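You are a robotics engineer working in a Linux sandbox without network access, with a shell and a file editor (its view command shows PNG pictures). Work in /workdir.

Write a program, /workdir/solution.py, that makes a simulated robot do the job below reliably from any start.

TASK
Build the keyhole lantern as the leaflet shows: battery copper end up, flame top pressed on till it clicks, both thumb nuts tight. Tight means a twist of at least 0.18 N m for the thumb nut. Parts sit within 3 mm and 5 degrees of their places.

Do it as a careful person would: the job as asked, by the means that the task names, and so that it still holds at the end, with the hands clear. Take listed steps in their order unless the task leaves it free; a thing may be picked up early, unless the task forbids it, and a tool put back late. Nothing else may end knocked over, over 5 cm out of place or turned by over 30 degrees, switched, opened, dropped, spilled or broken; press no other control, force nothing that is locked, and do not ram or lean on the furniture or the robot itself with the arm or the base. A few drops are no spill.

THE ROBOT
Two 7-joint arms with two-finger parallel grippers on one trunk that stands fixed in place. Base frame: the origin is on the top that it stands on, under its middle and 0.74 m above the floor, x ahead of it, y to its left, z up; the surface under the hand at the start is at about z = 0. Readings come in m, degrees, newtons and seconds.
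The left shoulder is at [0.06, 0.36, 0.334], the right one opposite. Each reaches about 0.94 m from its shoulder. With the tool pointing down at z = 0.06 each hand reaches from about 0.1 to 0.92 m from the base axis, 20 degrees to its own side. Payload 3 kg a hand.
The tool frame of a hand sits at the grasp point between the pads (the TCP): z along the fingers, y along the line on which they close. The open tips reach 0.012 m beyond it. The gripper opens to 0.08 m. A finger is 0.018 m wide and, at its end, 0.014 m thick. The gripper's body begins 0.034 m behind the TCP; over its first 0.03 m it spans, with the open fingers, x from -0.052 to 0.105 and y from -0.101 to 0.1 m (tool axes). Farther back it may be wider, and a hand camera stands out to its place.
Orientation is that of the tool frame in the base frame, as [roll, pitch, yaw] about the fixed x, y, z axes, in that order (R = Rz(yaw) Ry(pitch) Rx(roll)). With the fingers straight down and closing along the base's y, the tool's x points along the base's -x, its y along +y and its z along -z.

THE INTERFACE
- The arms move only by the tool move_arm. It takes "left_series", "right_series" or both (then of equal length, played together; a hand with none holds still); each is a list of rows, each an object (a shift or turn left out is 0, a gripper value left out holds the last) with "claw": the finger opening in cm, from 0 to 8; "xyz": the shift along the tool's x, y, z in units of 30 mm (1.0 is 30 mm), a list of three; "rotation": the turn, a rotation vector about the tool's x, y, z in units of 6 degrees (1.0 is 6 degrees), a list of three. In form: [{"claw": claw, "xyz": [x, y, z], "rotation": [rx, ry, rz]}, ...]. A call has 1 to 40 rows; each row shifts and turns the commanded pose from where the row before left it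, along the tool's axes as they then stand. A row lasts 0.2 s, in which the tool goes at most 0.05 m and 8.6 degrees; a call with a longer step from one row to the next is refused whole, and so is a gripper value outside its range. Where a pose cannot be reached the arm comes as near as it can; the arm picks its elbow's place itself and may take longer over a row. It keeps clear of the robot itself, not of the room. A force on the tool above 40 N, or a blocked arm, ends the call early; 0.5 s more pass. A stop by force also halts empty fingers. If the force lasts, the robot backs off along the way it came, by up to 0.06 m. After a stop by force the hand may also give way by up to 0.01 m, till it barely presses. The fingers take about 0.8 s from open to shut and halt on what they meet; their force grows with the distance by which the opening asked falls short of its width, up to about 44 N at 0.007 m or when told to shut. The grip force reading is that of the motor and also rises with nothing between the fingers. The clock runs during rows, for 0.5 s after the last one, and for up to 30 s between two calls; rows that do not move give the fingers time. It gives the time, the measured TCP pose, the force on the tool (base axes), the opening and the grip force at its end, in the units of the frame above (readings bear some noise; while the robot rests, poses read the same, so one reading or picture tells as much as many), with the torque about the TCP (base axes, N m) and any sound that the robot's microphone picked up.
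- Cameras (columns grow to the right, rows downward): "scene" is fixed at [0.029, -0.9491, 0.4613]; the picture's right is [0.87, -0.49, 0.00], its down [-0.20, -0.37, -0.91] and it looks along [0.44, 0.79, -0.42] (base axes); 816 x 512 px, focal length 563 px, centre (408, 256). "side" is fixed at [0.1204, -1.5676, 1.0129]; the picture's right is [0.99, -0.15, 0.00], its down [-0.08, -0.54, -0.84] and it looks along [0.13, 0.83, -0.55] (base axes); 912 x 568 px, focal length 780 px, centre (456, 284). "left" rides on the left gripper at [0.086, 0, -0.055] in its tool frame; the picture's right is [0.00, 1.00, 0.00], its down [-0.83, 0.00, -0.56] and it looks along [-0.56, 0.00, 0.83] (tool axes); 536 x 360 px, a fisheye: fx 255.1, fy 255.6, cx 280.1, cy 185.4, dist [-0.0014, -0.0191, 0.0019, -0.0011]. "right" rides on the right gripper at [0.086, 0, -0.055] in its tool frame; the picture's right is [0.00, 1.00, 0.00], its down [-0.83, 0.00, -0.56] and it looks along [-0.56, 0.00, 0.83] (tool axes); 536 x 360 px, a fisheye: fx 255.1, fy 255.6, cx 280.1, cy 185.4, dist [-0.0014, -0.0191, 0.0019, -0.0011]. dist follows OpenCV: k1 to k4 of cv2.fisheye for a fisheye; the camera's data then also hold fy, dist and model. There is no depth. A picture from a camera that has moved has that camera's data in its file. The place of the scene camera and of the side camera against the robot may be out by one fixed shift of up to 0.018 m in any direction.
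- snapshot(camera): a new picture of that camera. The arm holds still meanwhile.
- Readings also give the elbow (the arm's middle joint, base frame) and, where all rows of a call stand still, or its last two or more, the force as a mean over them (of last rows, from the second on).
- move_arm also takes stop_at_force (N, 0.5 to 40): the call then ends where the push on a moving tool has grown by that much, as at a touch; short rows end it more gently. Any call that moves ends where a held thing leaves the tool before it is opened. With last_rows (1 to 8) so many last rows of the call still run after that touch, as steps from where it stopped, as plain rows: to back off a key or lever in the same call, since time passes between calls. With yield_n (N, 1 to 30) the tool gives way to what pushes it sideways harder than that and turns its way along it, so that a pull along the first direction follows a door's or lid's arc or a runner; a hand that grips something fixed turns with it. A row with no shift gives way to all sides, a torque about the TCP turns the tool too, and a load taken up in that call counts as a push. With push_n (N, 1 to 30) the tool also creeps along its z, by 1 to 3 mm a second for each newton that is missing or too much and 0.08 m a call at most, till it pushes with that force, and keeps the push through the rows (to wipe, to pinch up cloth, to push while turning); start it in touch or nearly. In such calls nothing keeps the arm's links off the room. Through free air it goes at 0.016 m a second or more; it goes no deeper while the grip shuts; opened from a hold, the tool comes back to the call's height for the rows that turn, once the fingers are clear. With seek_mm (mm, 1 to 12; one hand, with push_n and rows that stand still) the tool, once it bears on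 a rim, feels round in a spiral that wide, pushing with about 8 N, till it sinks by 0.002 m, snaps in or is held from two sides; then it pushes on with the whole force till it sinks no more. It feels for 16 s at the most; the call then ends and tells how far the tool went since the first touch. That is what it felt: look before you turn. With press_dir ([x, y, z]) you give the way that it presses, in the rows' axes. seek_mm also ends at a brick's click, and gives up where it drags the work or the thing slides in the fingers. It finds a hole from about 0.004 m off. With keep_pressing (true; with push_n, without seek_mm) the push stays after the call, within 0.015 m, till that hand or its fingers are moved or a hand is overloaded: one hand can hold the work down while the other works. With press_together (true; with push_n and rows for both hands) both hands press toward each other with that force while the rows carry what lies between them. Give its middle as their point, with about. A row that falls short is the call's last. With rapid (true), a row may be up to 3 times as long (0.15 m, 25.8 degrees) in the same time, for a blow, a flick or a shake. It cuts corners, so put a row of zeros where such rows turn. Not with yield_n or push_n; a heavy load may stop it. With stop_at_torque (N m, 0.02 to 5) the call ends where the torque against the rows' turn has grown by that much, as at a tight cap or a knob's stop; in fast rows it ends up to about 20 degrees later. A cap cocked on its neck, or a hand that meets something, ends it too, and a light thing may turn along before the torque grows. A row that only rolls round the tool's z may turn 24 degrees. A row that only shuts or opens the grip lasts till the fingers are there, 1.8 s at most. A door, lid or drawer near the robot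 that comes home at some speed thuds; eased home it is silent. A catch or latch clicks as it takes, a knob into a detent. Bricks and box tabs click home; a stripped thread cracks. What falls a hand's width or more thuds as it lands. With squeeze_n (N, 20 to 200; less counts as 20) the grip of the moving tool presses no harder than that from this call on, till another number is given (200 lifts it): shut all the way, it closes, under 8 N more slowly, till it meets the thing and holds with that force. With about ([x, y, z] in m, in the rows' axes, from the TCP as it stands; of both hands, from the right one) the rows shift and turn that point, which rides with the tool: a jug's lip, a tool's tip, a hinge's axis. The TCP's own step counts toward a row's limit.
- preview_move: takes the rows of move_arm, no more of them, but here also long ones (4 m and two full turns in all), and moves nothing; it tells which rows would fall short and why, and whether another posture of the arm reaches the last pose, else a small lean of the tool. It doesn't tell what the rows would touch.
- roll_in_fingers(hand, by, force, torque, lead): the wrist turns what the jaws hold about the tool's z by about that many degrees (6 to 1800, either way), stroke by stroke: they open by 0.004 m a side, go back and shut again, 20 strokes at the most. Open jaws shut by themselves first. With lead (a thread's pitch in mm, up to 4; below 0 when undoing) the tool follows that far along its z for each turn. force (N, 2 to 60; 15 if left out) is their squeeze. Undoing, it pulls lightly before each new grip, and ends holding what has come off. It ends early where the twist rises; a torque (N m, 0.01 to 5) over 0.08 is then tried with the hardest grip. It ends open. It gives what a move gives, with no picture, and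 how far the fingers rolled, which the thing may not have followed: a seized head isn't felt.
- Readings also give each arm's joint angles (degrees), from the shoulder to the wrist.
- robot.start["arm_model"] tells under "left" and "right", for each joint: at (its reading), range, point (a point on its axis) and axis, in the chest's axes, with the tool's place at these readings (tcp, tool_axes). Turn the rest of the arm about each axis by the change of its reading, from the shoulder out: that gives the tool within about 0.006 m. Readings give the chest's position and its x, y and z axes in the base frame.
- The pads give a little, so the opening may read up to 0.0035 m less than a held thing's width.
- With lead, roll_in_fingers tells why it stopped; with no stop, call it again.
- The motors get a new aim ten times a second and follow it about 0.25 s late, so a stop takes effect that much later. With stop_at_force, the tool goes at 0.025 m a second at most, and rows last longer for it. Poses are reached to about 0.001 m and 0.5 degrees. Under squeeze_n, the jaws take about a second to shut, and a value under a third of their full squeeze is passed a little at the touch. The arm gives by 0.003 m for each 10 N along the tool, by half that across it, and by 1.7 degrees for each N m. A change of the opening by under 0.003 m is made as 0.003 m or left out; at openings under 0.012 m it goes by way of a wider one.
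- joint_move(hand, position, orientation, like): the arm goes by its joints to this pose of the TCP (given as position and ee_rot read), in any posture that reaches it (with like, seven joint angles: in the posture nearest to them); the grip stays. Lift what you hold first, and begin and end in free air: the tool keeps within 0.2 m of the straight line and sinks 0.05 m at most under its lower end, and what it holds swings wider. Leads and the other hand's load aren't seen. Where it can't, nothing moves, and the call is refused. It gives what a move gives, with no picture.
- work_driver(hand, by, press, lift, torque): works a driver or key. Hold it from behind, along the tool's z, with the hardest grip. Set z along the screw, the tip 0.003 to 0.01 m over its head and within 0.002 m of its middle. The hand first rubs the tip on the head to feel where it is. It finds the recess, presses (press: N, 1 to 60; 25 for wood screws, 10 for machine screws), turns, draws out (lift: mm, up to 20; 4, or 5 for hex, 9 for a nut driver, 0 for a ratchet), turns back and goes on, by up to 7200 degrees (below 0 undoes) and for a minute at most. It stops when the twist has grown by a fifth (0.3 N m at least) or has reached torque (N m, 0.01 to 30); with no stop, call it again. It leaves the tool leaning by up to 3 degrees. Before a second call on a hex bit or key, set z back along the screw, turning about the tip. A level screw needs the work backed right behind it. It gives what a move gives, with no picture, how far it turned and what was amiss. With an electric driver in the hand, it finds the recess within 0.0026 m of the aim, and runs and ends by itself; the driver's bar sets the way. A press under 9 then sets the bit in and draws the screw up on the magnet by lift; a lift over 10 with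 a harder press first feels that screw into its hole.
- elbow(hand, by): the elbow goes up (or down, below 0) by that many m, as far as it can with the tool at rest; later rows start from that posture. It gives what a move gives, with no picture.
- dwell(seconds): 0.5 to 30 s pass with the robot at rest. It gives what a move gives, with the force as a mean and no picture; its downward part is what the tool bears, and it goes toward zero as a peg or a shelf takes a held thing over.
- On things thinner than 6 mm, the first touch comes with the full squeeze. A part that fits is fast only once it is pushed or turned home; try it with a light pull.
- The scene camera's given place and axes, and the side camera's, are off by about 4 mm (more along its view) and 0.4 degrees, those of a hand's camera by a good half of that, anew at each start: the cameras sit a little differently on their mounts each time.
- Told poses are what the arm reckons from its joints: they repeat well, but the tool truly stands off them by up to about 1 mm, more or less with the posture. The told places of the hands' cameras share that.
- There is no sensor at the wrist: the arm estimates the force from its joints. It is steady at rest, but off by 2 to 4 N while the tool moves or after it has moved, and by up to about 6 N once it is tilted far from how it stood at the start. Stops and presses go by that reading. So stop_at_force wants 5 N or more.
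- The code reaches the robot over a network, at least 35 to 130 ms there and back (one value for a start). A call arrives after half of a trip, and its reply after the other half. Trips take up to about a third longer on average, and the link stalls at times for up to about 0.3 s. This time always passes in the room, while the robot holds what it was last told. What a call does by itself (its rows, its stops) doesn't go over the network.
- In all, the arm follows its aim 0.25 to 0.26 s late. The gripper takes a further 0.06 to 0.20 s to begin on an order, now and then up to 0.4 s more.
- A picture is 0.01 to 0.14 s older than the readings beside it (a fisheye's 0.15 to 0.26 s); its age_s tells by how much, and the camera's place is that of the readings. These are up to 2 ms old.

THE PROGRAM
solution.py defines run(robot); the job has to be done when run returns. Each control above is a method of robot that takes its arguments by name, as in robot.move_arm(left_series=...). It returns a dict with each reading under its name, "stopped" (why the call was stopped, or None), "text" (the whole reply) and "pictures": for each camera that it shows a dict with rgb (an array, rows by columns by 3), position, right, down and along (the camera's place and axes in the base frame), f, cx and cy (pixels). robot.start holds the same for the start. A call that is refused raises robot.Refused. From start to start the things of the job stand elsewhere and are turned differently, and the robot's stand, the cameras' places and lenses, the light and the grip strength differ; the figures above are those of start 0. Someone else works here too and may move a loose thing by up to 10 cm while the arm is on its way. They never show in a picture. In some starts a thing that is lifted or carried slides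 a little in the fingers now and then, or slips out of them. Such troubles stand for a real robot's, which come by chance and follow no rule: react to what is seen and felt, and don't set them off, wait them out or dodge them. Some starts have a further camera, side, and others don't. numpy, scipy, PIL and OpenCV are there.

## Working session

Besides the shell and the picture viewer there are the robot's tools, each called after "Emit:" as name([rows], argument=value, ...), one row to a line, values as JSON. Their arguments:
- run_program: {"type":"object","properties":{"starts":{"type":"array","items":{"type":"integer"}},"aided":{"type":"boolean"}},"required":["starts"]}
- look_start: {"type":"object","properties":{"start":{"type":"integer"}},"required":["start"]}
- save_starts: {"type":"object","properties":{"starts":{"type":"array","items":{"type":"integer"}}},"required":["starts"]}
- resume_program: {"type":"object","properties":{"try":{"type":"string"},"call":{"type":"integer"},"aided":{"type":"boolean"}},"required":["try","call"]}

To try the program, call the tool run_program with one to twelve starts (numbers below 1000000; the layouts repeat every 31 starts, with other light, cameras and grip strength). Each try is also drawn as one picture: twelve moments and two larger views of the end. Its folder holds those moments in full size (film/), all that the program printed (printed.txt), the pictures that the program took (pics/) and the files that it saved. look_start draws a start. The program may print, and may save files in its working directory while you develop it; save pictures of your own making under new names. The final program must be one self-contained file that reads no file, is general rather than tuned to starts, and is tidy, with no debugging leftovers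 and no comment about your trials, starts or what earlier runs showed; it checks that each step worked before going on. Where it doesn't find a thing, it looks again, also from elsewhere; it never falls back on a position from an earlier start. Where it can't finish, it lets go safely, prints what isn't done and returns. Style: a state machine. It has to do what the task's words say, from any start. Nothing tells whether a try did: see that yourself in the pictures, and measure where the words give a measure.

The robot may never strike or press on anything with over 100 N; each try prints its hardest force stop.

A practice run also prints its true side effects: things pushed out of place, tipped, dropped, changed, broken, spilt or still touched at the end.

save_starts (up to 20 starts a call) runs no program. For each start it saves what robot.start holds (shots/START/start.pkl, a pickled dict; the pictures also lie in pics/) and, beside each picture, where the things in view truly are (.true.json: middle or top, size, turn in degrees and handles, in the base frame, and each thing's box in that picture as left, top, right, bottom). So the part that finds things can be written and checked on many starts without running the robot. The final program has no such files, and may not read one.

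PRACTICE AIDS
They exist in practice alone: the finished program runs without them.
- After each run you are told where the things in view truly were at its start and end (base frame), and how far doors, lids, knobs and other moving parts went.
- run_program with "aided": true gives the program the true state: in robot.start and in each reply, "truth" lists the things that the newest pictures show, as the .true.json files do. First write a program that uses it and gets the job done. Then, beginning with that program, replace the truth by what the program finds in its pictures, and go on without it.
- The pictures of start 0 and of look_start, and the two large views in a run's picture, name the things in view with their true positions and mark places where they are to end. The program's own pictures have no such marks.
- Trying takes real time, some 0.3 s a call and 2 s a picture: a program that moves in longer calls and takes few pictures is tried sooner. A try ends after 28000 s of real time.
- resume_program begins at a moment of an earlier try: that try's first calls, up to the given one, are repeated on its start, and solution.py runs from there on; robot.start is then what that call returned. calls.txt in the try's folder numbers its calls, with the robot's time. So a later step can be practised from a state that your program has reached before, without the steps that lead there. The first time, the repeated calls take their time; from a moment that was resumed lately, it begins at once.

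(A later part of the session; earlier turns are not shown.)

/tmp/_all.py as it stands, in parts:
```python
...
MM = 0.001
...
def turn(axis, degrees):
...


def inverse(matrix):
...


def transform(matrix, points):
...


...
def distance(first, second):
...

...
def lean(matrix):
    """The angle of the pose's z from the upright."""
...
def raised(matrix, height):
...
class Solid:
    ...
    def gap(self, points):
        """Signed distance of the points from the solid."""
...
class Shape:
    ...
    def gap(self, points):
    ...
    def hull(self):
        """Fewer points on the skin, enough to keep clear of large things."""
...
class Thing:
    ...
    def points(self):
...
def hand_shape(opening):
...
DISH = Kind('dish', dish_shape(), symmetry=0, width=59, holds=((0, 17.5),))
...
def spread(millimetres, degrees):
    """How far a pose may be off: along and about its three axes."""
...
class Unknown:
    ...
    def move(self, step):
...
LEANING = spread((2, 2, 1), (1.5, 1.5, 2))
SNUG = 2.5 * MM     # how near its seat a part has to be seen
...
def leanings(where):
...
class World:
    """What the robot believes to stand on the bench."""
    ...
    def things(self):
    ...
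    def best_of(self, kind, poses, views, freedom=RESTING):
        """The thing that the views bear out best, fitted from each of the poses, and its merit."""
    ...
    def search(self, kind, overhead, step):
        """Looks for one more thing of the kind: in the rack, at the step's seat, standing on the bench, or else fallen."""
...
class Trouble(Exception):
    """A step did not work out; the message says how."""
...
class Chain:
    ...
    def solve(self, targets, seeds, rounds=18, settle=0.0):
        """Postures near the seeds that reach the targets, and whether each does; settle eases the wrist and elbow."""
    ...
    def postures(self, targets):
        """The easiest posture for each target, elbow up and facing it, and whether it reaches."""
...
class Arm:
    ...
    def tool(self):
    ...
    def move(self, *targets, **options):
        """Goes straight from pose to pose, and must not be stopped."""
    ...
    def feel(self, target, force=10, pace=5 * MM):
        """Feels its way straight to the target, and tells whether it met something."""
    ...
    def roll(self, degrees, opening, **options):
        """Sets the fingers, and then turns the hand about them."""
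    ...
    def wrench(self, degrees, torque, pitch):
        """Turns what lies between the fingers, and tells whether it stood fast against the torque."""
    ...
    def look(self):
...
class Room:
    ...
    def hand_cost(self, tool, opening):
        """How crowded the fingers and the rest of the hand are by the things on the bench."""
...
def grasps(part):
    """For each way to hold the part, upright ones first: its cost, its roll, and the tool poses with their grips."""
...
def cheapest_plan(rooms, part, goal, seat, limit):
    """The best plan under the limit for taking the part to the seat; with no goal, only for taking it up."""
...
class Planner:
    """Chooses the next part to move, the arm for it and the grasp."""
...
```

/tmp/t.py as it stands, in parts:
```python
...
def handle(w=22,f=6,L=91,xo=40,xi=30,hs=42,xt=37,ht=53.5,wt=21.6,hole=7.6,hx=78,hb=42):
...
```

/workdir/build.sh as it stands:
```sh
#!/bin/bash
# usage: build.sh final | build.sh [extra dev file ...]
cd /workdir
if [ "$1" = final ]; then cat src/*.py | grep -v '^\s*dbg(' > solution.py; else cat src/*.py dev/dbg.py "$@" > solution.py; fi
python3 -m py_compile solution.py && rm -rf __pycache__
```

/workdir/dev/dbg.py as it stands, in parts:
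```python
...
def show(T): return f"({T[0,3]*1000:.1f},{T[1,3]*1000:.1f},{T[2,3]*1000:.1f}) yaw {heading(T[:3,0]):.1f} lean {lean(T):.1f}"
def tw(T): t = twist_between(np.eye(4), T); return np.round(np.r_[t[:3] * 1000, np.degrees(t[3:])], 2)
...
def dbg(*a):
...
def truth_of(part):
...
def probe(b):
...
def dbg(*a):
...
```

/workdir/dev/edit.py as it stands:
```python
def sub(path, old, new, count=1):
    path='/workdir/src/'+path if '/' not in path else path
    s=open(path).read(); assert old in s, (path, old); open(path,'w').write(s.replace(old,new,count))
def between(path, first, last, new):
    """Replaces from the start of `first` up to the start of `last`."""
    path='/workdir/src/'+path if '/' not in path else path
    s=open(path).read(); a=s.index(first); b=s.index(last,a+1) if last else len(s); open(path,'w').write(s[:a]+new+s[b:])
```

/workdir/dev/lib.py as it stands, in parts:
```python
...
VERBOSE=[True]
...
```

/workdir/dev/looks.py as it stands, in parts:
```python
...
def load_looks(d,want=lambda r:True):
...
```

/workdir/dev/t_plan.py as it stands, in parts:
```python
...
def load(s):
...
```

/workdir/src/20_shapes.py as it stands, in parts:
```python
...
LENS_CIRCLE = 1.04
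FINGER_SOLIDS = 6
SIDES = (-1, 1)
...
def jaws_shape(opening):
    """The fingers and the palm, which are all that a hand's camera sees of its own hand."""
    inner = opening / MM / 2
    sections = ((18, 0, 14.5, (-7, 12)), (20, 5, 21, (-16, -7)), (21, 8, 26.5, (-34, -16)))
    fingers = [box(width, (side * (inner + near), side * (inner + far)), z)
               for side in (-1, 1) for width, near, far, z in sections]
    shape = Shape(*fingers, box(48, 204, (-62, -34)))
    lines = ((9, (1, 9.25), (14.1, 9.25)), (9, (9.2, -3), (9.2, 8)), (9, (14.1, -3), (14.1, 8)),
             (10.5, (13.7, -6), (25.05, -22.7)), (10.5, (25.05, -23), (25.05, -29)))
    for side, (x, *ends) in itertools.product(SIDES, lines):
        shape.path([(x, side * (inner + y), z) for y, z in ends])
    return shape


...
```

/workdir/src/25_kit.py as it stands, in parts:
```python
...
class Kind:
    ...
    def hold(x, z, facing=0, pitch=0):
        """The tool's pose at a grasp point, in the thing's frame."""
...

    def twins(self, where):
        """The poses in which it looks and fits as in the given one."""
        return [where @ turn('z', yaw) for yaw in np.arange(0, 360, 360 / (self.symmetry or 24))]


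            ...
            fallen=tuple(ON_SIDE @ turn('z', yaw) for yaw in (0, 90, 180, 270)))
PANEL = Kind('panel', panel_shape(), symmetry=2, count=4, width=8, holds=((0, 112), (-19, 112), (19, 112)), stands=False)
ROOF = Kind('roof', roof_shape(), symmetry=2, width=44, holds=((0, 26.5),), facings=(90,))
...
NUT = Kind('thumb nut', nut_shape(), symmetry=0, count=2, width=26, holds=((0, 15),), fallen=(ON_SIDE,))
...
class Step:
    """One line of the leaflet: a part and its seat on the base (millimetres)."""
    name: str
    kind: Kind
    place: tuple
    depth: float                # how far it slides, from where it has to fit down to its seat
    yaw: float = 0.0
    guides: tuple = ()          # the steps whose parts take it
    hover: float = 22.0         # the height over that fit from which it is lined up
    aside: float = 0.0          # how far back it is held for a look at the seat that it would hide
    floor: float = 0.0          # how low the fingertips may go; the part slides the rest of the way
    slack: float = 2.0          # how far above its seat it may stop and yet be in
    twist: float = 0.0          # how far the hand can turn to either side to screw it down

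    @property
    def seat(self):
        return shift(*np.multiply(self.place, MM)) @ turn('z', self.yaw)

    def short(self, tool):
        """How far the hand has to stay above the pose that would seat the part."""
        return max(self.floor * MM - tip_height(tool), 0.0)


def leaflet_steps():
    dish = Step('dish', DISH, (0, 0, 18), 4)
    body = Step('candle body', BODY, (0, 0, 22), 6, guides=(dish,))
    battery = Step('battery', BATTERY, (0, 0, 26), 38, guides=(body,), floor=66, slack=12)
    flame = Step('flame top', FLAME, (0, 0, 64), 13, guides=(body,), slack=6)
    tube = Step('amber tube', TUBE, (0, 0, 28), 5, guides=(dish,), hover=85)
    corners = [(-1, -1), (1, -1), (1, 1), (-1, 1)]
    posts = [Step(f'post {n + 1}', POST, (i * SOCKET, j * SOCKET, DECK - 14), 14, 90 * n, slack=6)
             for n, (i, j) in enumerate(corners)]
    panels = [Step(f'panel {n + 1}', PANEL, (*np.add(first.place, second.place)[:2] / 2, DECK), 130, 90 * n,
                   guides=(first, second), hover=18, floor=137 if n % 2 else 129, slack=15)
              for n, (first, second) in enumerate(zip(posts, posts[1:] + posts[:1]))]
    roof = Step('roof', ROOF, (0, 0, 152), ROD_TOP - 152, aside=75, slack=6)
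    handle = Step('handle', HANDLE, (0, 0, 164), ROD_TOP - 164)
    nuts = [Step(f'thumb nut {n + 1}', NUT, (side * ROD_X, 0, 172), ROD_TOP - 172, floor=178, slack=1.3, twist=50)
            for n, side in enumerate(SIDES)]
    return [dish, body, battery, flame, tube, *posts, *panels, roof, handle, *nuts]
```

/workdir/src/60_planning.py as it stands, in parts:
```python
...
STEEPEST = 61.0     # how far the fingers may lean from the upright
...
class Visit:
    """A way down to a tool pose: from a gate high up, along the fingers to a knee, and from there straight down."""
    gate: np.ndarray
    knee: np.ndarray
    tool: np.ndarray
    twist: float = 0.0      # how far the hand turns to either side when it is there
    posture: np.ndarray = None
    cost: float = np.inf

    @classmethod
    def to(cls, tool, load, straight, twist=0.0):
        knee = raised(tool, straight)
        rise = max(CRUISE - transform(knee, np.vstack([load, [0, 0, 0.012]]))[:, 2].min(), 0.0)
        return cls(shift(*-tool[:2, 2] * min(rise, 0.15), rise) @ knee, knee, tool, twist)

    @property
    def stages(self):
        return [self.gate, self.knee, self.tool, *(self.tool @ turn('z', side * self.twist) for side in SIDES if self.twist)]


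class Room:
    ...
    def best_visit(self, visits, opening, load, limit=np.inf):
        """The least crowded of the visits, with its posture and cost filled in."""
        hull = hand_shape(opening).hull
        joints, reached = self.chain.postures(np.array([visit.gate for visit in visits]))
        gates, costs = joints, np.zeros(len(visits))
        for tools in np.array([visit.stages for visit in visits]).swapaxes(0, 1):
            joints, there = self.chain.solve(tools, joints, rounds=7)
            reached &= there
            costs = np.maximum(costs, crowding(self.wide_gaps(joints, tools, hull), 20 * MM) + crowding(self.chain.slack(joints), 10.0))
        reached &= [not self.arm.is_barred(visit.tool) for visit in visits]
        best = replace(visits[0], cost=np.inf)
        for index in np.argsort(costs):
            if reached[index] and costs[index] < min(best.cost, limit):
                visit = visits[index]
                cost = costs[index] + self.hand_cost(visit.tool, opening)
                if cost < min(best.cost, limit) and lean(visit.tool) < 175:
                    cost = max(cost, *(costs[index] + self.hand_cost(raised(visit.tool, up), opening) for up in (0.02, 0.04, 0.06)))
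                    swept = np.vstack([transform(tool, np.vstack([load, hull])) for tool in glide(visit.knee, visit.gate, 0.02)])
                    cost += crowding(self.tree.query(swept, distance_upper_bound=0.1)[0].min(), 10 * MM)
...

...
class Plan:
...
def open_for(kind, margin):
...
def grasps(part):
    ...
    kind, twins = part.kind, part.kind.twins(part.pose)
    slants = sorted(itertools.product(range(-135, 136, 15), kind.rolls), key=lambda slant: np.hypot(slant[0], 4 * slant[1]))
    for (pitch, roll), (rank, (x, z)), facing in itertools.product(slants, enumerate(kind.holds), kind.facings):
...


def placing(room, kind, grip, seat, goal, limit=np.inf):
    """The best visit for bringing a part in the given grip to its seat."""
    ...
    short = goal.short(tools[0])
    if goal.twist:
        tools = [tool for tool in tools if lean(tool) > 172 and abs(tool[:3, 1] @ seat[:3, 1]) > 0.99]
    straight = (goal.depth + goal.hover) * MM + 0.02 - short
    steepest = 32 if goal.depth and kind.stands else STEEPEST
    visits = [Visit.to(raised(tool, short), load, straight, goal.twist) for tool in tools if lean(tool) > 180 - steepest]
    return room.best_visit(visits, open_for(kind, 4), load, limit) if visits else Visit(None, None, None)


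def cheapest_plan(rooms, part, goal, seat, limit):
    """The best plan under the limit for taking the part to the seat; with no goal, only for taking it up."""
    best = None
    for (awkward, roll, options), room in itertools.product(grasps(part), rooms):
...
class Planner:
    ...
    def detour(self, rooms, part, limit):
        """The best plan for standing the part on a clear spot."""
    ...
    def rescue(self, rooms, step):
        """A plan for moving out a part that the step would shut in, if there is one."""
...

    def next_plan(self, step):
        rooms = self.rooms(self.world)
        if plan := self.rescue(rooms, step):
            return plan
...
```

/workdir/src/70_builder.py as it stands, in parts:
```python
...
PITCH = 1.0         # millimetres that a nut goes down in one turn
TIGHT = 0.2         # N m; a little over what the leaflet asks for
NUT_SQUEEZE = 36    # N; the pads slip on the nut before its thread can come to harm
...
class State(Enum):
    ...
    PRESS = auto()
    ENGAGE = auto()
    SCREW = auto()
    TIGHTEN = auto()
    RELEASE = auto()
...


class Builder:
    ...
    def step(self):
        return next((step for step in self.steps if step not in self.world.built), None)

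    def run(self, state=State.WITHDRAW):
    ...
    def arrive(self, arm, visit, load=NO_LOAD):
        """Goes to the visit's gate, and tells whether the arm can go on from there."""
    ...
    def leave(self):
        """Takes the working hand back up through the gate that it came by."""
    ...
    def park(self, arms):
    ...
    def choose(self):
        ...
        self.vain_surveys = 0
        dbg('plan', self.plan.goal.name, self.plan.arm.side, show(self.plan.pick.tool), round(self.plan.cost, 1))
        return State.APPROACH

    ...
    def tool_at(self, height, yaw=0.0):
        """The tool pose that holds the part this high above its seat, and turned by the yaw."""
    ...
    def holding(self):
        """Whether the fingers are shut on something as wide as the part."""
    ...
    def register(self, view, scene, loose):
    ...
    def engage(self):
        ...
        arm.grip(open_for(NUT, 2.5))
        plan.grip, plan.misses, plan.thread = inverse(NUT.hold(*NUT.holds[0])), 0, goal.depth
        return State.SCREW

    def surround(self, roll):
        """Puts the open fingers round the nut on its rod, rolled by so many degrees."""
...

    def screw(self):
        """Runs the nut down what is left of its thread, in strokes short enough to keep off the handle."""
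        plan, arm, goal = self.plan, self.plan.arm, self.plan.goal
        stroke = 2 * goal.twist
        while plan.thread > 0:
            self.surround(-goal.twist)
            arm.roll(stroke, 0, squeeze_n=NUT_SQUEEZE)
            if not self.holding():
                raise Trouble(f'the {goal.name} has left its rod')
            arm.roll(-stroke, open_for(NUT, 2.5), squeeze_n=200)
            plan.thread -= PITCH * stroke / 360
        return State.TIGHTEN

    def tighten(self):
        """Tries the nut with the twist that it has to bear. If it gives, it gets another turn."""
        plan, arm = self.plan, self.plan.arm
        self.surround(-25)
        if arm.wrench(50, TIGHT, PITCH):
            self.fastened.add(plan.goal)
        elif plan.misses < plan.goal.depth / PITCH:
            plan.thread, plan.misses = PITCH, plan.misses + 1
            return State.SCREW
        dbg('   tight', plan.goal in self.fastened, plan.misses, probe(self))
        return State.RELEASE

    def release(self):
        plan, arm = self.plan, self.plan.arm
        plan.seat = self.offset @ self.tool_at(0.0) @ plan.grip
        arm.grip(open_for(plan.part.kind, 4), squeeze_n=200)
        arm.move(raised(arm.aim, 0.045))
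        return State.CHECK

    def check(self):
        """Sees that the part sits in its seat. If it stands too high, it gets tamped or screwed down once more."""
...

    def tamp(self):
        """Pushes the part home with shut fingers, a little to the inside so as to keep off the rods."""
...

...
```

View /tmp/o.png

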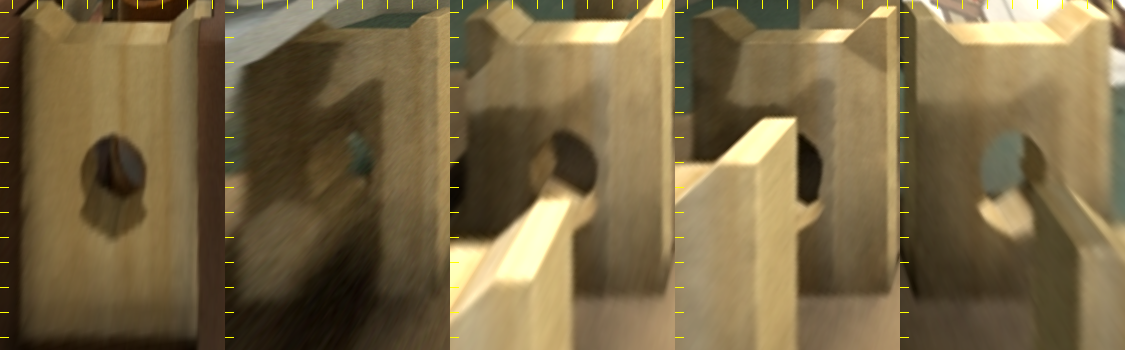

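```bash
cd /workdir
python3 - <<'E'
exec(open('dev/edit.py').read())
sub('25_kit.py',"holds=((0, 112), (-19, 112), (19, 112)), stands=False)","holds=((0, 116),), stands=False)")
sub('25_kit.py',"floor=137 if n % 2 else 129","floor=157 if n % 2 else 129")
sub('25_kit.py',"ROD_TOP - 172, floor=178, slack=1.3, twist=50)","ROD_TOP - 172, 90 - 90 * side, floor=178, slack=1.3, twist=50)")
sub('20_shapes.py',"FINGER_SOLIDS = 6","FINGER_SOLIDS = 8")
sub('20_shapes.py',"(20, 5, 21, (-16, -7)), ","(20, 4, 18, (-11.5, -7)), (20, 5, 21, (-16, -11.5)), ")
sub('60_planning.py',"""    posture: np.ndarray = None
    cost: float = np.inf

    @classmethod
    def to(cls, tool, load, straight, twist=0.0):""","""    drawback: float = 0.0   # what it costs apart from crowding
    posture: np.ndarray = None
    cost: float = np.inf

    @classmethod
    def to(cls, tool, load, straight, twist=0.0, drawback=0.0):""")
sub('60_planning.py',"knee, tool, twist)\n","knee, tool, twist, drawback)\n")
sub('60_planning.py',"""        reached &= [not self.arm.is_barred""","""        costs += [visit.drawback for visit in visits]
        reached &= [not self.arm.is_barred""")
between('60_planning.py',"    if goal.twist:\n        tools = [tool for","    return room.best_visit(visits, open_for(kind, 4)","""    straight = (goal.depth + goal.hover) * MM + 0.02 - short
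    if goal.twist:
        # The strokes clear the handle only with the camera along it, and the rod shows best from outside.
        visits = [Visit.to(raised(tool, short), load, straight, goal.twist, 2 - 2 * outward) for tool in tools
                  if lean(tool) > 172 and abs(outward := tool[:3, 0] @ seat[:3, 0]) > 0.99]
    else:
        steepest = 32 if goal.depth and kind.stands else STEEPEST
        visits = [Visit.to(raised(tool, short), load, straight) for tool in tools if lean(tool) > 180 - steepest]
""")
sub('60_planning.py',"""    def next_plan(self, step):
        rooms = self.rooms(self.world)
""","""    def revisit(self, rooms, step):
        \"\"\"The best plan for bringing an empty hand to the step's part, which is in its place.\"\"\"
        best, limit, seat = None, self.LIMIT, self.world.seat(step)
        for room in rooms:
            place = placing(room, step.kind, step.kind.plain_grip, seat, step, limit)
            if place.cost < limit:
                best = Plan(room.arm, self.world.built[step], None, step.kind.plain_grip, None, step, seat, place.cost, place)
                limit = place.cost
        return best

    def next_plan(self, step):
        rooms = self.rooms(self.world)
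        if step in self.world.built:
            return self.revisit(rooms, step)
""")
sub('25_kit.py',"""    def twins(self, where):""","""    @property
    def plain_grip(self):
        return inverse(self.hold(*self.holds[0]))

    def twins(self, where):""")
B='70_builder.py'
sub(B,"    ENGAGE = auto()\n","    ENGAGE = auto()\n    REVISIT = auto()\n")
sub(B,"""        return next((step for step in self.steps if step not in self.world.built), None)
""","""        \"\"\"The first step whose part is not in its place; after these, a nut that is yet to be tightened.\"\"\"
        slack = min(filter(self.is_slack, reversed(self.steps)), key=self.setbacks.__getitem__, default=None)
        return next((step for step in self.steps if step not in self.world.built), slack)
""")
sub(B,"show(self.plan.pick.tool), round(self.plan.cost, 1))\n        return State.APPROACH","show((self.plan.pick or self.plan.place).tool), round(self.plan.cost, 1))\n        return State.REVISIT if step in world.built else State.APPROACH")
sub(B,"inverse(NUT.hold(*NUT.holds[0])), 0, goal.depth\n        return State.SCREW\n","""NUT.plain_grip, 0, goal.depth
        return State.SCREW

    def revisit(self):
        \"\"\"Brings the empty hand down round a nut that is on its rod.\"\"\"
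        plan, arm = self.plan, self.plan.arm
        self.park(other for other in self.arms if other is not arm)
        if not self.arrive(arm, plan.place):
            return State.CHOOSE
        self.offset = np.eye(4)
        arm.move(plan.place.knee, self.tool_at(0.035), opening=open_for(NUT, 4))
        self.register(arm.look(), self.world.things, [])
        if arm.feel(self.tool_at(plan.goal.short(self.tool_at(0.0)))):
            raise Trouble(f'the hand met something on its way to the {plan.goal.name}')
        plan.thread = PITCH
        return State.SCREW
""")
between(B,"    def screw(self):","    def release(self):",'''    def screw(self):
        """Runs the nut down its rod, in strokes short enough to keep off the handle.

        Till the other nut is on, it stays a turn short of the handle, or it would lever the roof up.
        """
        plan, arm, goal, built = self.plan, self.plan.arm, self.plan.goal, self.world.built
        alone = any(step not in built for step in self.steps if step is not goal)
        stroke = 2 * goal.twist
        while plan.thread > (1.1 * PITCH if alone else 0):
            self.surround(-goal.twist)
            arm.roll(stroke, 0, squeeze_n=NUT_SQUEEZE)
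            if not self.holding():
                built.pop(goal, None)
                raise Trouble(f'the {goal.name} has left its rod')
            built[goal], plan.part.pose = plan.part, self.world.seat(goal)
            arm.roll(-stroke, open_for(NUT, 2.5), squeeze_n=200)
            plan.thread -= PITCH * stroke / 360
        return State.RELEASE if alone else State.TIGHTEN

    def tighten(self):
        """Tries the nut with the twist that it has to bear. If it gives, it gets another turn."""
        plan, arm = self.plan, self.plan.arm
        self.surround(-25)
        if arm.wrench(50, TIGHT, PITCH):
            dbg('   tight', plan.misses, probe(self))
            self.fastened.add(plan.goal)
            return State.RELEASE
        if plan.misses >= plan.goal.depth / PITCH:
            raise Trouble(f'the {plan.goal.name} does not get tight')
        plan.thread, plan.misses = PITCH, plan.misses + 1
        return State.SCREW

''')
between(B,"    def check(self):","    def tamp(self):",'''    def seen_pose(self):
        """Where the part that was let go is seen, at its seat or near it; None if it is not there."""
        plan, kind, view, world = self.plan, self.plan.part.kind, self.plan.arm.look(), copy(self.world)
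        world.built = {step: part for step, part in world.built.items() if part is not plan.part}
        if plan.goal in self.steps:
            plan.part.pose = plan.seat
            self.register(view, [*world.things, plan.part], [])
        part, score = world.best_of(kind, [plan.seat], [view], spread(1, (0.4, 0.4, 1)))
        if score < World.PLAIN:
            poses = [raised(where, up * MM) for up in range(0, 33, 4) for where in [plan.seat, *leanings(plan.seat)[::5]]]
            other, better = world.best_of(kind, poses, [view], LEANING)
            dbg('   else', round(score, 2), round(better, 2), other and tw(inverse(plan.seat) @ other.pose))
            if better > max(score + 0.15, World.SURE):
                part, score = other, better
        dbg('   checked', part and tw(inverse(plan.seat) @ part.pose), round(score, 2), part and truth_of(part))
        return part.pose if score > 0.25 else None

    def check(self):
        """Sees that the part sits in its seat. If it stands too high, it gets tamped or screwed down once more."""
        plan, goal, world, where = self.plan, self.plan.goal, self.world, self.seen_pose()
        if where is None:
            self.fastened.discard(goal)
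            raise Trouble(f'the {plan.part.kind.name} is not seen where it was put')
        plan.part.pose = where
        aside, above = np.linalg.norm((where - plan.seat)[:2, 3]), (where - plan.seat)[2, 3]
        if goal not in self.steps:
            world.loose.append(plan.part)
        elif max(aside, above) < SNUG:
            world.built[goal] = plan.part
        elif aside < SNUG and not plan.mended:
            plan.mended, plan.thread = True, min(above / MM, goal.depth)
            return State.SCREW if goal.twist else State.TAMP
        else:
            self.fastened.discard(goal)
            world.loose += [plan.part] * (goal not in world.built)
            raise Trouble(f'the {goal.name} does not sit in its place')
        self.leave()
        return State.SURVEY if plan.returning else State.CHOOSE

''')
E
cat dev/t_plan.py; bash build.sh && echo ok
```

```text
import sys; sys.path.insert(0,'dev')
from world import *
import lib, pickle
class R: pass
def truth_world(s):
    W=World(); T=truth_things(s)
    posts=[t for t in T if t.kind is POST]; panels=[t for t in T if t.kind is PANEL]
    W.loose=T
    return W
def load(s):
    fn=f'/tmp/world{s}.pkl'
    if not os.path.exists(fn):
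        V,cl,cr=survey_views(glob.glob(f'runs/00[78]_start{s}')[-1]); W=World(); W.take_stock(V, None)
        pickle.dump((W.bench.pose,W.base.pose,[(t.kind.name,t.pose) for t in W.loose]),open(fn,'wb'))
    b,ba,L=pickle.load(open(fn,'rb')); K={k.name:k for k in (RACK,*LOOSE_KINDS)}
    W=World(); W.bench=Thing(BENCH.shape,b,BENCH); W.base=Thing(BASE.shape,ba,BASE); W.loose=[Thing(K[n].shape,p,K[n]) for n,p in L]
    r=R(); r.start=pickle.load(open(f'shots/{s}/start.pkl','rb')); link=Link(r)
    return W,[Arm(link,'left'),Arm(link,'right')]
if __name__=='__main__':
  lib.VERBOSE[0]=False
  for s in map(int,sys.argv[1:]):
    W,arms=load(s); out=[]; t0=time.time()
    for step in leaflet_steps():
        for _ in range(5):
            p=Planner(W,arms).next_plan(step)
            if p is None: out.append(f'{step.name}: NONE'); part=[t for t in W.loose if t.kind is step.kind][0]; break
            part=p.part
            out.append(f"{part.kind.name[:8]}{'*' if p.goal is not step else ''} {p.arm.side[0]}{180-lean(p.pick.tool):.0f} {p.pick.cost:.1f}/{p.cost:.1f}")
            if p.goal is step: break
            part.pose=p.seat; out[-1]+=str(p.seat[:2,3].round(2))
        part.pose=W.seat(step); W.loose.remove(part); W.built[step]=part
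    print(s,round(time.time()-t0),' | '.join(out))
ok
```

```bash
cd /workdir && python3 - <<'E'
exec(open('dev/edit.py').read())
B='70_builder.py'
sub(B,"""        if where is None:
            self.fastened.discard(goal)
""","""        if where is None:
""")
sub(B,"""        else:
            self.fastened.discard(goal)
            world.loose += [plan.part] * (goal not in world.built)
""","""        elif goal in world.built:
            self.fastened.discard(goal)
            raise Trouble(f'the {goal.name} has not gone down its rod')
        else:
            world.loose.append(plan.part)
""")
E
ls /tmp/world*.pkl; timeout 500 python3 dev/t_plan.py $(ls /tmp/world*.pkl | head -3 | grep -o '[0-9]*') 2>&1 | cut -c1-900; bash build.sh
```

```text
/tmp/world0.pkl
/tmp/world1.pkl
/tmp/world10.pkl
/tmp/world2.pkl
/tmp/world3.pkl
/tmp/world4.pkl
/tmp/world5.pkl
/tmp/world6.pkl
/tmp/world7.pkl
/tmp/world8.pkl
/tmp/world9.pkl
0 33 dish: NONE | candle b r0 0.4/0.8 | battery* l30 1.6/4.2[0.5  0.38] | battery l0 0.5/3.2 | flame to l15 0.7/2.3 | handle* l7 1.2/3.4[0.46 0.5 ] | amber tu r0 0.4/0.6 | post r0 0.8/1.0 | post r0 0.4/0.6 | post r0 0.7/0.9 | post r15 0.6/1.9 | panel r0 0.3/2.6 | panel r15 0.5/2.6 | panel l0 0.5/2.7 | panel l15 1.0/3.5 | thumb nu* r0 2.5/2.5[ 0.58 -0.5 ] | roof l0 2.3/2.3 | handle l0 0.4/0.5 | thumb nu r0 0.6/1.1 | thumb nu r0 0.3/4.6
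1 55 dish* l15 1.1/1.8[0.3  0.58] | dish l0 0.7/5.1 | candle b* r45 0.6/5.7[ 0.38 -0.4 ] | candle b r0 1.0/1.5 | battery* l30 1.1/3.6[ 0.38 -0.4 ] | battery r0 1.1/3.4 | flame to l15 1.1/2.7 | amber tu l0 0.4/0.6 | post l0 0.7/1.0 | handle* l17 3.0/6.7[0.54 0.58] | post l0 0.5/0.6 | post l15 0.4/1.6 | post l0 0.4/0.6 | panel l0 0.4/1.6 | panel r0 0.4/2.5 | panel r0 0.4/1.5 | panel l0 0.8/2.8 | roof r0 2.2/2.3 | handle l0 0.3/0.4 | thumb nu* l15 2.0/2.7[ 0.34 -0.2 ] | thumb nu r0 0.8/1.0 | thumb nu* l30 21.6/24.4[ 0.34 -0.18] | thumb nu l0 0.5/1.0
10 34 dish* l30 5.4/7.8[0.58 0.58] | dish l0 0.5/5.0 | candle b r0 3.0/3.5 | battery r0 0.6/2.3 | flame to r0 0.8/1.2 | amber tu l0 0.6/0.8 | post l0 0.7/0.9 | handle* r31 2.4/7.7[ 0.4  -0.46] | post l0 0.4/0.6 | post l15 0.8/2.2 | post l15 0.8/1.7 | panel r0 0.6/1.4 | panel l0 0.4/2.1 | panel l0 0.7/1.7 | panel r15 0.7/3.2 | roof r0 2.2/2.3 | handle r0 0.4/0.5 | thumb nu* r15 1.3/2.0[ 0.38 -0.18] | thumb nu r0 0.4/0.6 | thumb nu* r45 1.8/7.0[ 0.38 -0.32] | thumb nu l0 0.6/1.3
```

```bash
cd /workdir && cat > /tmp/c.py <<'E'
exec(open('dev/t_plan.py').read().split("if __name__")[0])
lib.VERBOSE[0]=False
W,arms=load(0)
for t in W.things[1:]: print(t.kind.name, show(t.pose))
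P=Planner(W,arms); part=[t for t in W.loose if t.kind is DISH][0]
for room in P.rooms(W):
    p=cheapest_plan([room],part,None,None,1e4); print(p and (p.arm.side,p.cost,show(p.pick.tool)))
E
python3 /tmp/c.py
```

```text
base (301.8,-83.0,1.2) yaw 104.53 lean 0.00
panel (339.4,120.9,7.9) yaw -77.06 lean 0.01
panel (380.4,130.3,7.9) yaw -77.11 lean 0.01
panel (298.5,111.3,7.9) yaw -76.95 lean 0.01
panel (421.5,139.7,7.9) yaw -77.32 lean 0.01
rack (347.7,179.0,-0.1) yaw -77.11 lean 0.02
post (367.8,270.0,11.9) yaw -77.85 lean 0.02
post (381.4,211.3,11.9) yaw -77.42 lean 0.02
post (289.9,252.1,12.0) yaw -76.14 lean 0.02
post (303.4,193.3,11.9) yaw -76.04 lean 0.02
roof (449.7,-312.0,-0.4) yaw 64.73 lean 0.03
tray (177.6,134.8,-0.1) yaw 104.33 lean 0.01
handle (415.7,-39.3,0.4) yaw 103.49 lean 0.03
amber tube (497.2,-496.5,0.4) yaw 0.01 lean 0.00
dish (184.5,-333.0,-0.2) yaw -0.01 lean 0.01
block (302.9,-415.2,-0.4) yaw 14.61 lean 0.00
candle body (403.8,-490.7,0.0) yaw 0.00 lean 0.00
flame top (178.4,-90.0,-0.4) yaw -0.01 lean 0.00
thumb nut (305.6,-578.0,-0.1) yaw -0.00 lean 0.00
thumb nut (476.9,-42.7,-0.3) yaw -0.00 lean 0.00
battery (249.2,-305.9,0.2) yaw 0.00 lean 0.00
None
None
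```

View /workdir/start0/pics/000_side.png

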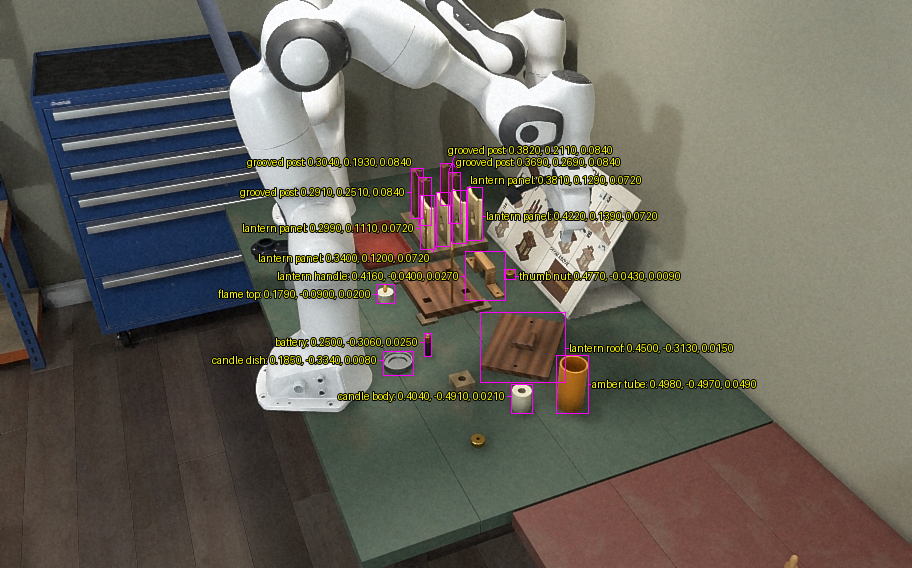

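```bash
cd /workdir && cat dev/world.py dev/truth.py; cat > /tmp/c.py <<'E'
exec(open('dev/t_plan.py').read().split("if __name__")[0])
lib.VERBOSE[0]=False
W,arms=load(0)
P=Planner(W,arms); part=[t for t in W.loose if t.kind is DISH][0]
def parts(room,joints,tools,points):
    self=room
    links, balls, radii = self.chain.ball_links, self.chain.balls(joints), self.chain.ball_radii
    moving, trunk = (links >= 3) & (links < 7), links <= 2
    centres = np.concatenate([balls[:, moving], points @ tools[:, :3, :3].transpose(0, 2, 1) + tools[:, None, :3, 3]], axis=1)
    sizes = np.concatenate([radii[moving], np.zeros(len(points))])
    outer = np.concatenate([links[moving] == 6, np.ones(len(points), bool)])
    g=[(f.gap(centres.reshape(-1,3)).reshape(len(tools),-1)-sizes).min(1) for f in self.fixtures[:3]]
    others, other_radii = self.other_balls
    g.append(((np.linalg.norm(centres[:, :, None] - others, axis=-1) - other_radii).min(axis=-1)-sizes).min(1))
    own = np.linalg.norm(centres[:, outer, None] - balls[:, None, trunk], axis=-1) - radii[trunk]
    g.append((own.min(-1)-sizes[outer]).min(1))
    return np.array(g).T*1000
for room in P.rooms(W):
  for awk,roll,options in grasps(part):
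    tool,grip=options[0]; load_=transform(grip,part.kind.shape.hull)
    visits=[Visit.to(o,load_,max(0.06,tool[2,3]+0.03)) for o,_ in options]
    joints,reached=room.chain.postures(np.array([v.gate for v in visits])); G=[];S=[]
    for tools in np.array([v.stages for v in visits]).swapaxes(0,1):
        joints,there=room.chain.solve(tools,joints,rounds=7); reached&=there
        G.append(parts(room,joints,tools,hand_shape(open_for(DISH,6)).hull)); S.append(room.chain.slack(joints))
    G=np.min(G,0); S=np.min(S,0)
    if reached.any():
        i=np.argmax(np.where(reached,G.min(1),-1e9)); print(room.arm.side,round(180-lean(tool)),reached.sum(),G[i].round(),S[i].round(),round(room.hand_cost(visits[i].tool,open_for(DISH,6)),1),show(visits[i].tool))
E
python3 /tmp/c.py
```

```text
from lib import *
KINDS=dict(dish=DISH,body=BODY,battery=BATTERY,flame=FLAME,tube=TUBE,post=POST,panel=PANEL,roof=ROOF,handle=HANDLE,nut=NUT)
def truth_things(s):
    out=[]
    for t in true_things(s%31):
        k=[KINDS[k] for k in KINDS if k in t['name']][0]
        out.append(Thing(k.shape,shift(t['centre'][0],t['centre'][1],t['foot_top_z'][0])@turn('z',t['yaw']),k))
    return out
def survey_views(d,n=10):
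    cl,cr=Camera(),Camera()
    V=[load_view(f,cl if 'left' in f else cr) for f in sorted(glob.glob(f'{d}/pics/*t.png'),key=lambda f:int(f.split('/')[-1].split('_')[0])) if '/000_' not in f][:n]
    for c in (cl,cr): c.balance([v for v in V if v.camera is c])
    return V,cl,cr
import json,glob
def things(s):
    th={}
    for f in glob.glob(f'/workdir/shots/{s}/pics/*.true.json'):
        for t in json.load(open(f))['things']:
            th[(t['name'],tuple(t['centre']))]=t
    return [th[k] for k in sorted(th)]
left 0 22 [-31.  87. -58. -72. 362.] 6.0 0.4 (184.5,-332.9,17.3) yaw -105.01 lean 179.99
left 15 20 [-35.  76. -62. -42. 358.] 14.0 250002.6 (184.5,-332.9,19.3) yaw -90.00 lean 165.00
left 15 19 [  7.  97. -20. -28. 362.] 48.0 0.3 (184.5,-332.9,19.3) yaw 44.99 lean 165.00
left 30 14 [ 12. 123. -15. -23. 349.] 14.0 1.8 (184.5,-332.9,20.2) yaw -120.00 lean 150.00
left 30 14 [ 12. 123. -15. -23. 349.] 45.0 1.8 (184.5,-332.9,20.2) yaw 60.00 lean 150.00
left 45 12 [ 27. 159.   0.  -1. 361.] 39.0 250000.2 (184.5,-332.9,20.2) yaw -165.01 lean 135.00
left 45 11 [ 46. 159.  28.  -0. 361.] 39.0 250000.2 (184.5,-332.9,20.2) yaw 14.99 lean 135.00
left 60 10 [ 46. 183.  28.  55. 358.] 32.0 250000.2 (184.5,-332.9,19.1) yaw -165.01 lean 120.00
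left 60 6 [ 46. 183.  28.  55. 358.] 32.0 250000.2 (184.5,-332.9,19.1) yaw 14.99 lean 120.00
right 45 3 [ 27. 252.   0. 401.  97.] 2.0 250000.2 (184.5,-332.9,20.2) yaw -165.01 lean 135.00
right 45 3 [ 46. 252.  28. 401. 102.] 2.0 250000.2 (184.5,-332.9,20.2) yaw 14.99 lean 135.00
right 60 11 [ 46. 255.  28. 399. 116.] 32.0 250000.2 (184.5,-332.9,19.1) yaw -165.01 lean 120.00
right 60 11 [ 46. 255.  28. 399. 159.] 28.0 250000.2 (184.5,-332.9,19.1) yaw 14.99 lean 120.00
```

```bash
cd /workdir && python3 - <<'E'
exec(open('dev/edit.py').read())
between('60_planning.py',"    def next_plan(self, step):",None,'''    def fetch(self, rooms, step, limit):
        """The best plan for bringing one of the step's parts to its seat, or to a clear spot on the way there."""
        best, parts = None, [thing for thing in self.world.loose if thing.kind is step.kind]
        for part in parts:
            if plan := cheapest_plan(rooms, part, step, self.world.seat(step), limit):
                best, limit = plan, plan.cost - 0.5
        for part in parts:
            if plan := self.detour(rooms, part, limit - self.DETOUR):
                best, limit = plan, plan.cost + self.DETOUR
        return best

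    def make_way(self, rooms, step, limit):
        """A plan for moving out a part without which the step's part could be had under the limit, if there is one."""
        def remoteness(thing):
            return min((distance(thing.pose, part.pose) for part in self.world.loose if part.kind is step.kind), default=np.inf)

        cleared = copy(self.world)
        for other in sorted(self.world.loose, key=remoteness):
            if other.kind.holds and other.kind.stands and 0 < remoteness(other) < 0.22:
                cleared.loose = [thing for thing in cleared.loose if thing is not other]
                if self.fetch(self.rooms(cleared), step, limit) and (plan := self.detour(rooms, other, limit)):
                    return plan
        return None

    def next_plan(self, step):
        rooms = self.rooms(self.world)
        if step in self.world.built:
            return self.revisit(rooms, step)
        if plan := self.rescue(rooms, step):
            return plan
        plan = self.fetch(rooms, step, self.LIMIT)
        cost = plan.cost if plan else self.LIMIT
        return cost > 2 * self.DETOUR and self.make_way(rooms, step, cost) or plan
''')
E
(timeout 560 python3 dev/t_plan.py 0 1 2 3 4 > /tmp/p1.txt 2>&1 &) ; timeout 560 python3 dev/t_plan.py 5 6 7 8 9 > /tmp/p2.txt 2>&1; sleep 20; cat /tmp/p1.txt /tmp/p2.txt | python3 -c "
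import sys,re
for l in sys.stdin:
    ps=l.strip().split(' | '); print(ps[0][:6], [p for p in ps if '*' in p or 'NONE' in p or float(re.search(r'/([0-9.]+)',p).group(1))>6])"; bash build.sh
```

```text
0 33 d ['0 33 dish: NONE', 'battery* l30 1.6/4.2[0.5  0.38]', 'handle* l7 1.2/3.4[0.46 0.5 ]', 'thumb nu* r0 2.5/2.5[ 0.58 -0.5 ]']
1 45 d ['1 45 dish* l15 1.1/1.8[0.3  0.58]', 'candle b* r45 0.6/5.7[ 0.38 -0.4 ]', 'battery* l30 1.1/3.6[ 0.38 -0.4 ]', 'handle* l17 3.0/6.7[0.54 0.58]', 'thumb nu* l15 2.0/2.7[ 0.34 -0.2 ]', 'thumb nu* l30 21.6/24.4[ 0.34 -0.18]']
2 21 d ['2 21 dish r0 2.3/7.0', 'handle* r7 1.1/3.1[ 0.56 -0.36]', 'thumb nu* l15 1.1/1.8[ 0.38 -0.3 ]']
3 30 d ['3 30 dish l0 2.0/6.3', 'candle b* l30 5.1/8.5[ 0.44 -0.36]', 'handle* r0 1.5/1.7[ 0.52 -0.38]', 'amber tu l30 3.3/8.1', 'thumb nu* l15 1.0/1.7[ 0.34 -0.12]', 'thumb nu* r30 0.7/3.1[ 0.38 -0.36]']
4 33 d ['4 33 dish* r30 0.6/2.9[ 0.44 -0.46]', 'candle b* r30 1.0/3.3[ 0.38 -0.46]', 'handle* r0 1.6/1.7[ 0.4  -0.46]', 'thumb nu* l15 0.5/1.2[ 0.38 -0.18]']
5 39 d ['5 39 dish* r45 38.4/43.6[ 0.36 -0.52]', 'amber tu* r45 1.1/6.2[ 0.34 -0.52]', 'handle* r0 1.8/1.9[ 0.54 -0.5 ]', 'thumb nu* l15 1.5/2.3[ 0.38 -0.26]', 'thumb nu l0 7.3/7.6']
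6 18 d ['6 18 dish l0 2.5/7.2', 'handle* l0 1.4/1.6[0.58 0.54]', 'thumb nu* l15 1.3/2.0[ 0.36 -0.22]', 'thumb nu* r30 0.5/2.8[ 0.38 -0.38]']
7 17 d ['flame to* r30 2.8/5.4[ 0.38 -0.3 ]', 'handle* r0 2.8/2.9[ 0.5  -0.38]']
8 25 d ['8 25 dish l0 3.4/8.3', 'candle b l15 4.8/9.0', 'battery* r45 0.6/5.7[ 0.48 -0.58]', 'flame to* r30 0.7/3.1[ 0.5  -0.58]', 'handle* l7 1.1/3.2[0.58 0.48]', 'thumb nu* r15 1.5/2.2[ 0.58 -0.46]']
9 63 d ['9 63 dish* r15 1.0/1.7[ 0.48 -0.38]', 'amber tu* r30 6.4/8.7[ 0.48 -0.38]', 'handle* r14 3.4/12.5[ 0.58 -0.4 ]', 'thumb nu* r15 0.7/1.5[ 0.18 -0.04]', 'thumb nu* l15 1.0/1.8[ 0.38 -0.32]']
```

```bash
cd /workdir && sed -i 's/^P=Planner(W,arms); part/W.loose=[t for t in W.loose if t.kind is not BATTERY]\nP=Planner(W,arms); part/' /tmp/c.py && cat >> /tmp/c.py <<'E'
        if 40<180-lean(tool)<50:
            for i in np.where(reached&(G.min(1)>-15))[0]:
                T=visits[i].tool; hand=hand_shape(open_for(DISH,6))
                near=min(((hand.gap(transform(inverse(T),t.points())).min(),t.kind.name) for t in W.things[1:]))
                print('      ',G[i].round(),S[i].round(),show(T),round(near[0]*1000),near[1],round(transform(T,hand.hull[hand.hull[:,2]<-0.03])[:,2].min()*1000))
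E
python3 /tmp/c.py
```

```text
left 0 22 [-31.  87. -58. -72. 362.] 6.0 0.3 (184.5,-332.9,17.3) yaw -105.01 lean 179.99
left 15 20 [-35.  76. -62. -42. 358.] 14.0 0.3 (184.5,-332.9,19.3) yaw -90.00 lean 165.00
left 15 19 [  7.  97. -20. -28. 362.] 48.0 0.3 (184.5,-332.9,19.3) yaw 44.99 lean 165.00
left 30 14 [ 12. 123. -15. -23. 349.] 14.0 0.3 (184.5,-332.9,20.2) yaw -120.00 lean 150.00
left 30 14 [ 12. 123. -15. -23. 349.] 45.0 0.5 (184.5,-332.9,20.2) yaw 60.00 lean 150.00
left 45 12 [ 27. 159.   0.  -1. 361.] 39.0 0.4 (184.5,-332.9,20.2) yaw -165.01 lean 135.00
       [ 25. 144.  -2.  -2. 338.] 33.0 (184.5,-332.9,20.2) yaw 179.99 lean 135.00 6 dish 15
       [ 27. 159.   0.  -1. 361.] 39.0 (184.5,-332.9,20.2) yaw -165.01 lean 135.00 6 dish 15
       [ 24. 163.  -3.  -4. 362.] 43.0 (184.5,-332.9,20.2) yaw -150.01 lean 134.99 6 dish 15
       [ 24. 154.  -2. -13. 355.] 46.0 (184.5,-332.9,20.2) yaw -135.00 lean 135.00 3 base 15
left 45 11 [ 46. 159.  28.  -0. 361.] 39.0 250000.2 (184.5,-332.9,20.2) yaw 14.99 lean 135.00
       [ 40. 144.  22.  -2. 338.] 32.0 (184.5,-332.9,20.2) yaw -0.01 lean 135.00 6 dish -19
       [ 46. 159.  28.  -0. 361.] 39.0 (184.5,-332.9,20.2) yaw 14.99 lean 135.00 6 dish -19
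       [ 37. 163.  19.  -4. 362.] 43.0 (184.5,-332.9,20.2) yaw 29.99 lean 134.99 6 dish -19
       [ 24. 154.   6. -13. 355.] 46.0 (184.5,-332.9,20.2) yaw 45.00 lean 135.00 3 base -19
left 60 10 [ 46. 183.  28.  55. 358.] 32.0 250000.2 (184.5,-332.9,19.1) yaw -165.01 lean 120.00
left 60 6 [ 46. 183.  28.  55. 358.] 32.0 250000.2 (184.5,-332.9,19.1) yaw 14.99 lean 120.00
right 45 3 [ 27. 252.   0. 401.  97.] 2.0 0.4 (184.5,-332.9,20.2) yaw -165.01 lean 135.00
       [ 25. 255.  -2. 411.  95.] 1.0 (184.5,-332.9,20.2) yaw 179.99 lean 135.00 6 dish 15
       [ 27. 252.   0. 401.  97.] 2.0 (184.5,-332.9,20.2) yaw -165.01 lean 135.00 6 dish 15
       [ 24. 245.  -3. 369.  94.] 0.0 (184.5,-332.9,20.2) yaw -150.01 lean 134.99 6 dish 15
right 45 3 [ 46. 252.  28. 401. 102.] 2.0 250000.2 (184.5,-332.9,20.2) yaw 14.99 lean 135.00
       [ 40. 255.  22. 411. 101.] 1.0 (184.5,-332.9,20.2) yaw -0.01 lean 135.00 6 dish -19
       [ 46. 252.  28. 401. 102.] 2.0 (184.5,-332.9,20.2) yaw 14.99 lean 135.00 6 dish -19
       [ 37. 245.  19. 369.  99.] 1.0 (184.5,-332.9,20.2) yaw 29.99 lean 134.99 6 dish -19
right 60 11 [ 46. 255.  28. 399. 116.] 32.0 250000.2 (184.5,-332.9,19.1) yaw -165.01 lean 120.00
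right 60 11 [ 46. 255.  28. 399. 159.] 28.0 250000.2 (184.5,-332.9,19.1) yaw 14.99 lean 120.00
```

```bash
cd /workdir && python3 - <<'E'
exec(open('dev/edit.py').read())
sub('60_planning.py',"range(-135, 136, 15)","np.arange(-135, 136, 7.5)")
E
cat > dev/plansum.py <<'E'
import sys,re
for l in sys.stdin:
    ps=l.strip().split(' | '); print(ps[0][:6], [p for p in ps if 'NONE' in p or float(re.search(r'/([0-9.]+)',p).group(1))>6])
E
(timeout 560 python3 dev/t_plan.py 0 1 > /tmp/p1.txt 2>&1 &) ; timeout 560 python3 dev/t_plan.py 5 9 > /tmp/p2.txt 2>&1; sleep 5; cat /tmp/p1.txt /tmp/p2.txt | python3 dev/plansum.py; head -1 /tmp/p1.txt; bash build.sh
```

```text
0 67 b ['dish* l53 3.0/10.7[0.36 0.48]']
1 91 d ['1 91 dish l8 2.3/7.1', 'handle* r10 3.8/7.1[ 0.48 -0.48]', 'thumb nu l7 6.1/10.9', 'thumb nu* l30 21.6/24.4[ 0.34 -0.18]']
5 68 d ['5 68 dish* r52 3.7/11.3[ 0.36 -0.52]', 'amber tu* r45 1.1/6.2[ 0.34 -0.52]', 'thumb nu l8 1.9/6.3']
9 98 d ['9 98 dish r8 3.8/8.9', 'handle* r16 3.9/12.1[ 0.58 -0.4 ]', 'thumb nu l7 3.8/8.2']
0 67 battery* l30 1.6/4.2[0.5  0.38] | dish* l53 3.0/10.7[0.36 0.48] | dish l8 0.5/5.7 | candle b r0 0.4/0.8 | battery l0 0.5/3.2 | flame to l8 1.0/1.7 | handle* l8 2.0/3.3[0.46 0.5 ] | amber tu r0 0.4/0.6 | post r0 0.8/1.0 | post r0 0.4/0.6 | post r0 0.7/0.9 | post r8 0.6/1.7 | panel r0 0.3/2.6 | panel r7 0.5/2.5 | panel l0 0.5/2.7 | panel l8 0.9/3.2 | thumb nu* r0 2.5/2.5[ 0.58 -0.5 ] | roof r8 1.9/2.2 | handle l0 0.4/0.5 | thumb nu r0 0.6/1.1 | thumb nu r0 0.3/4.6
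```

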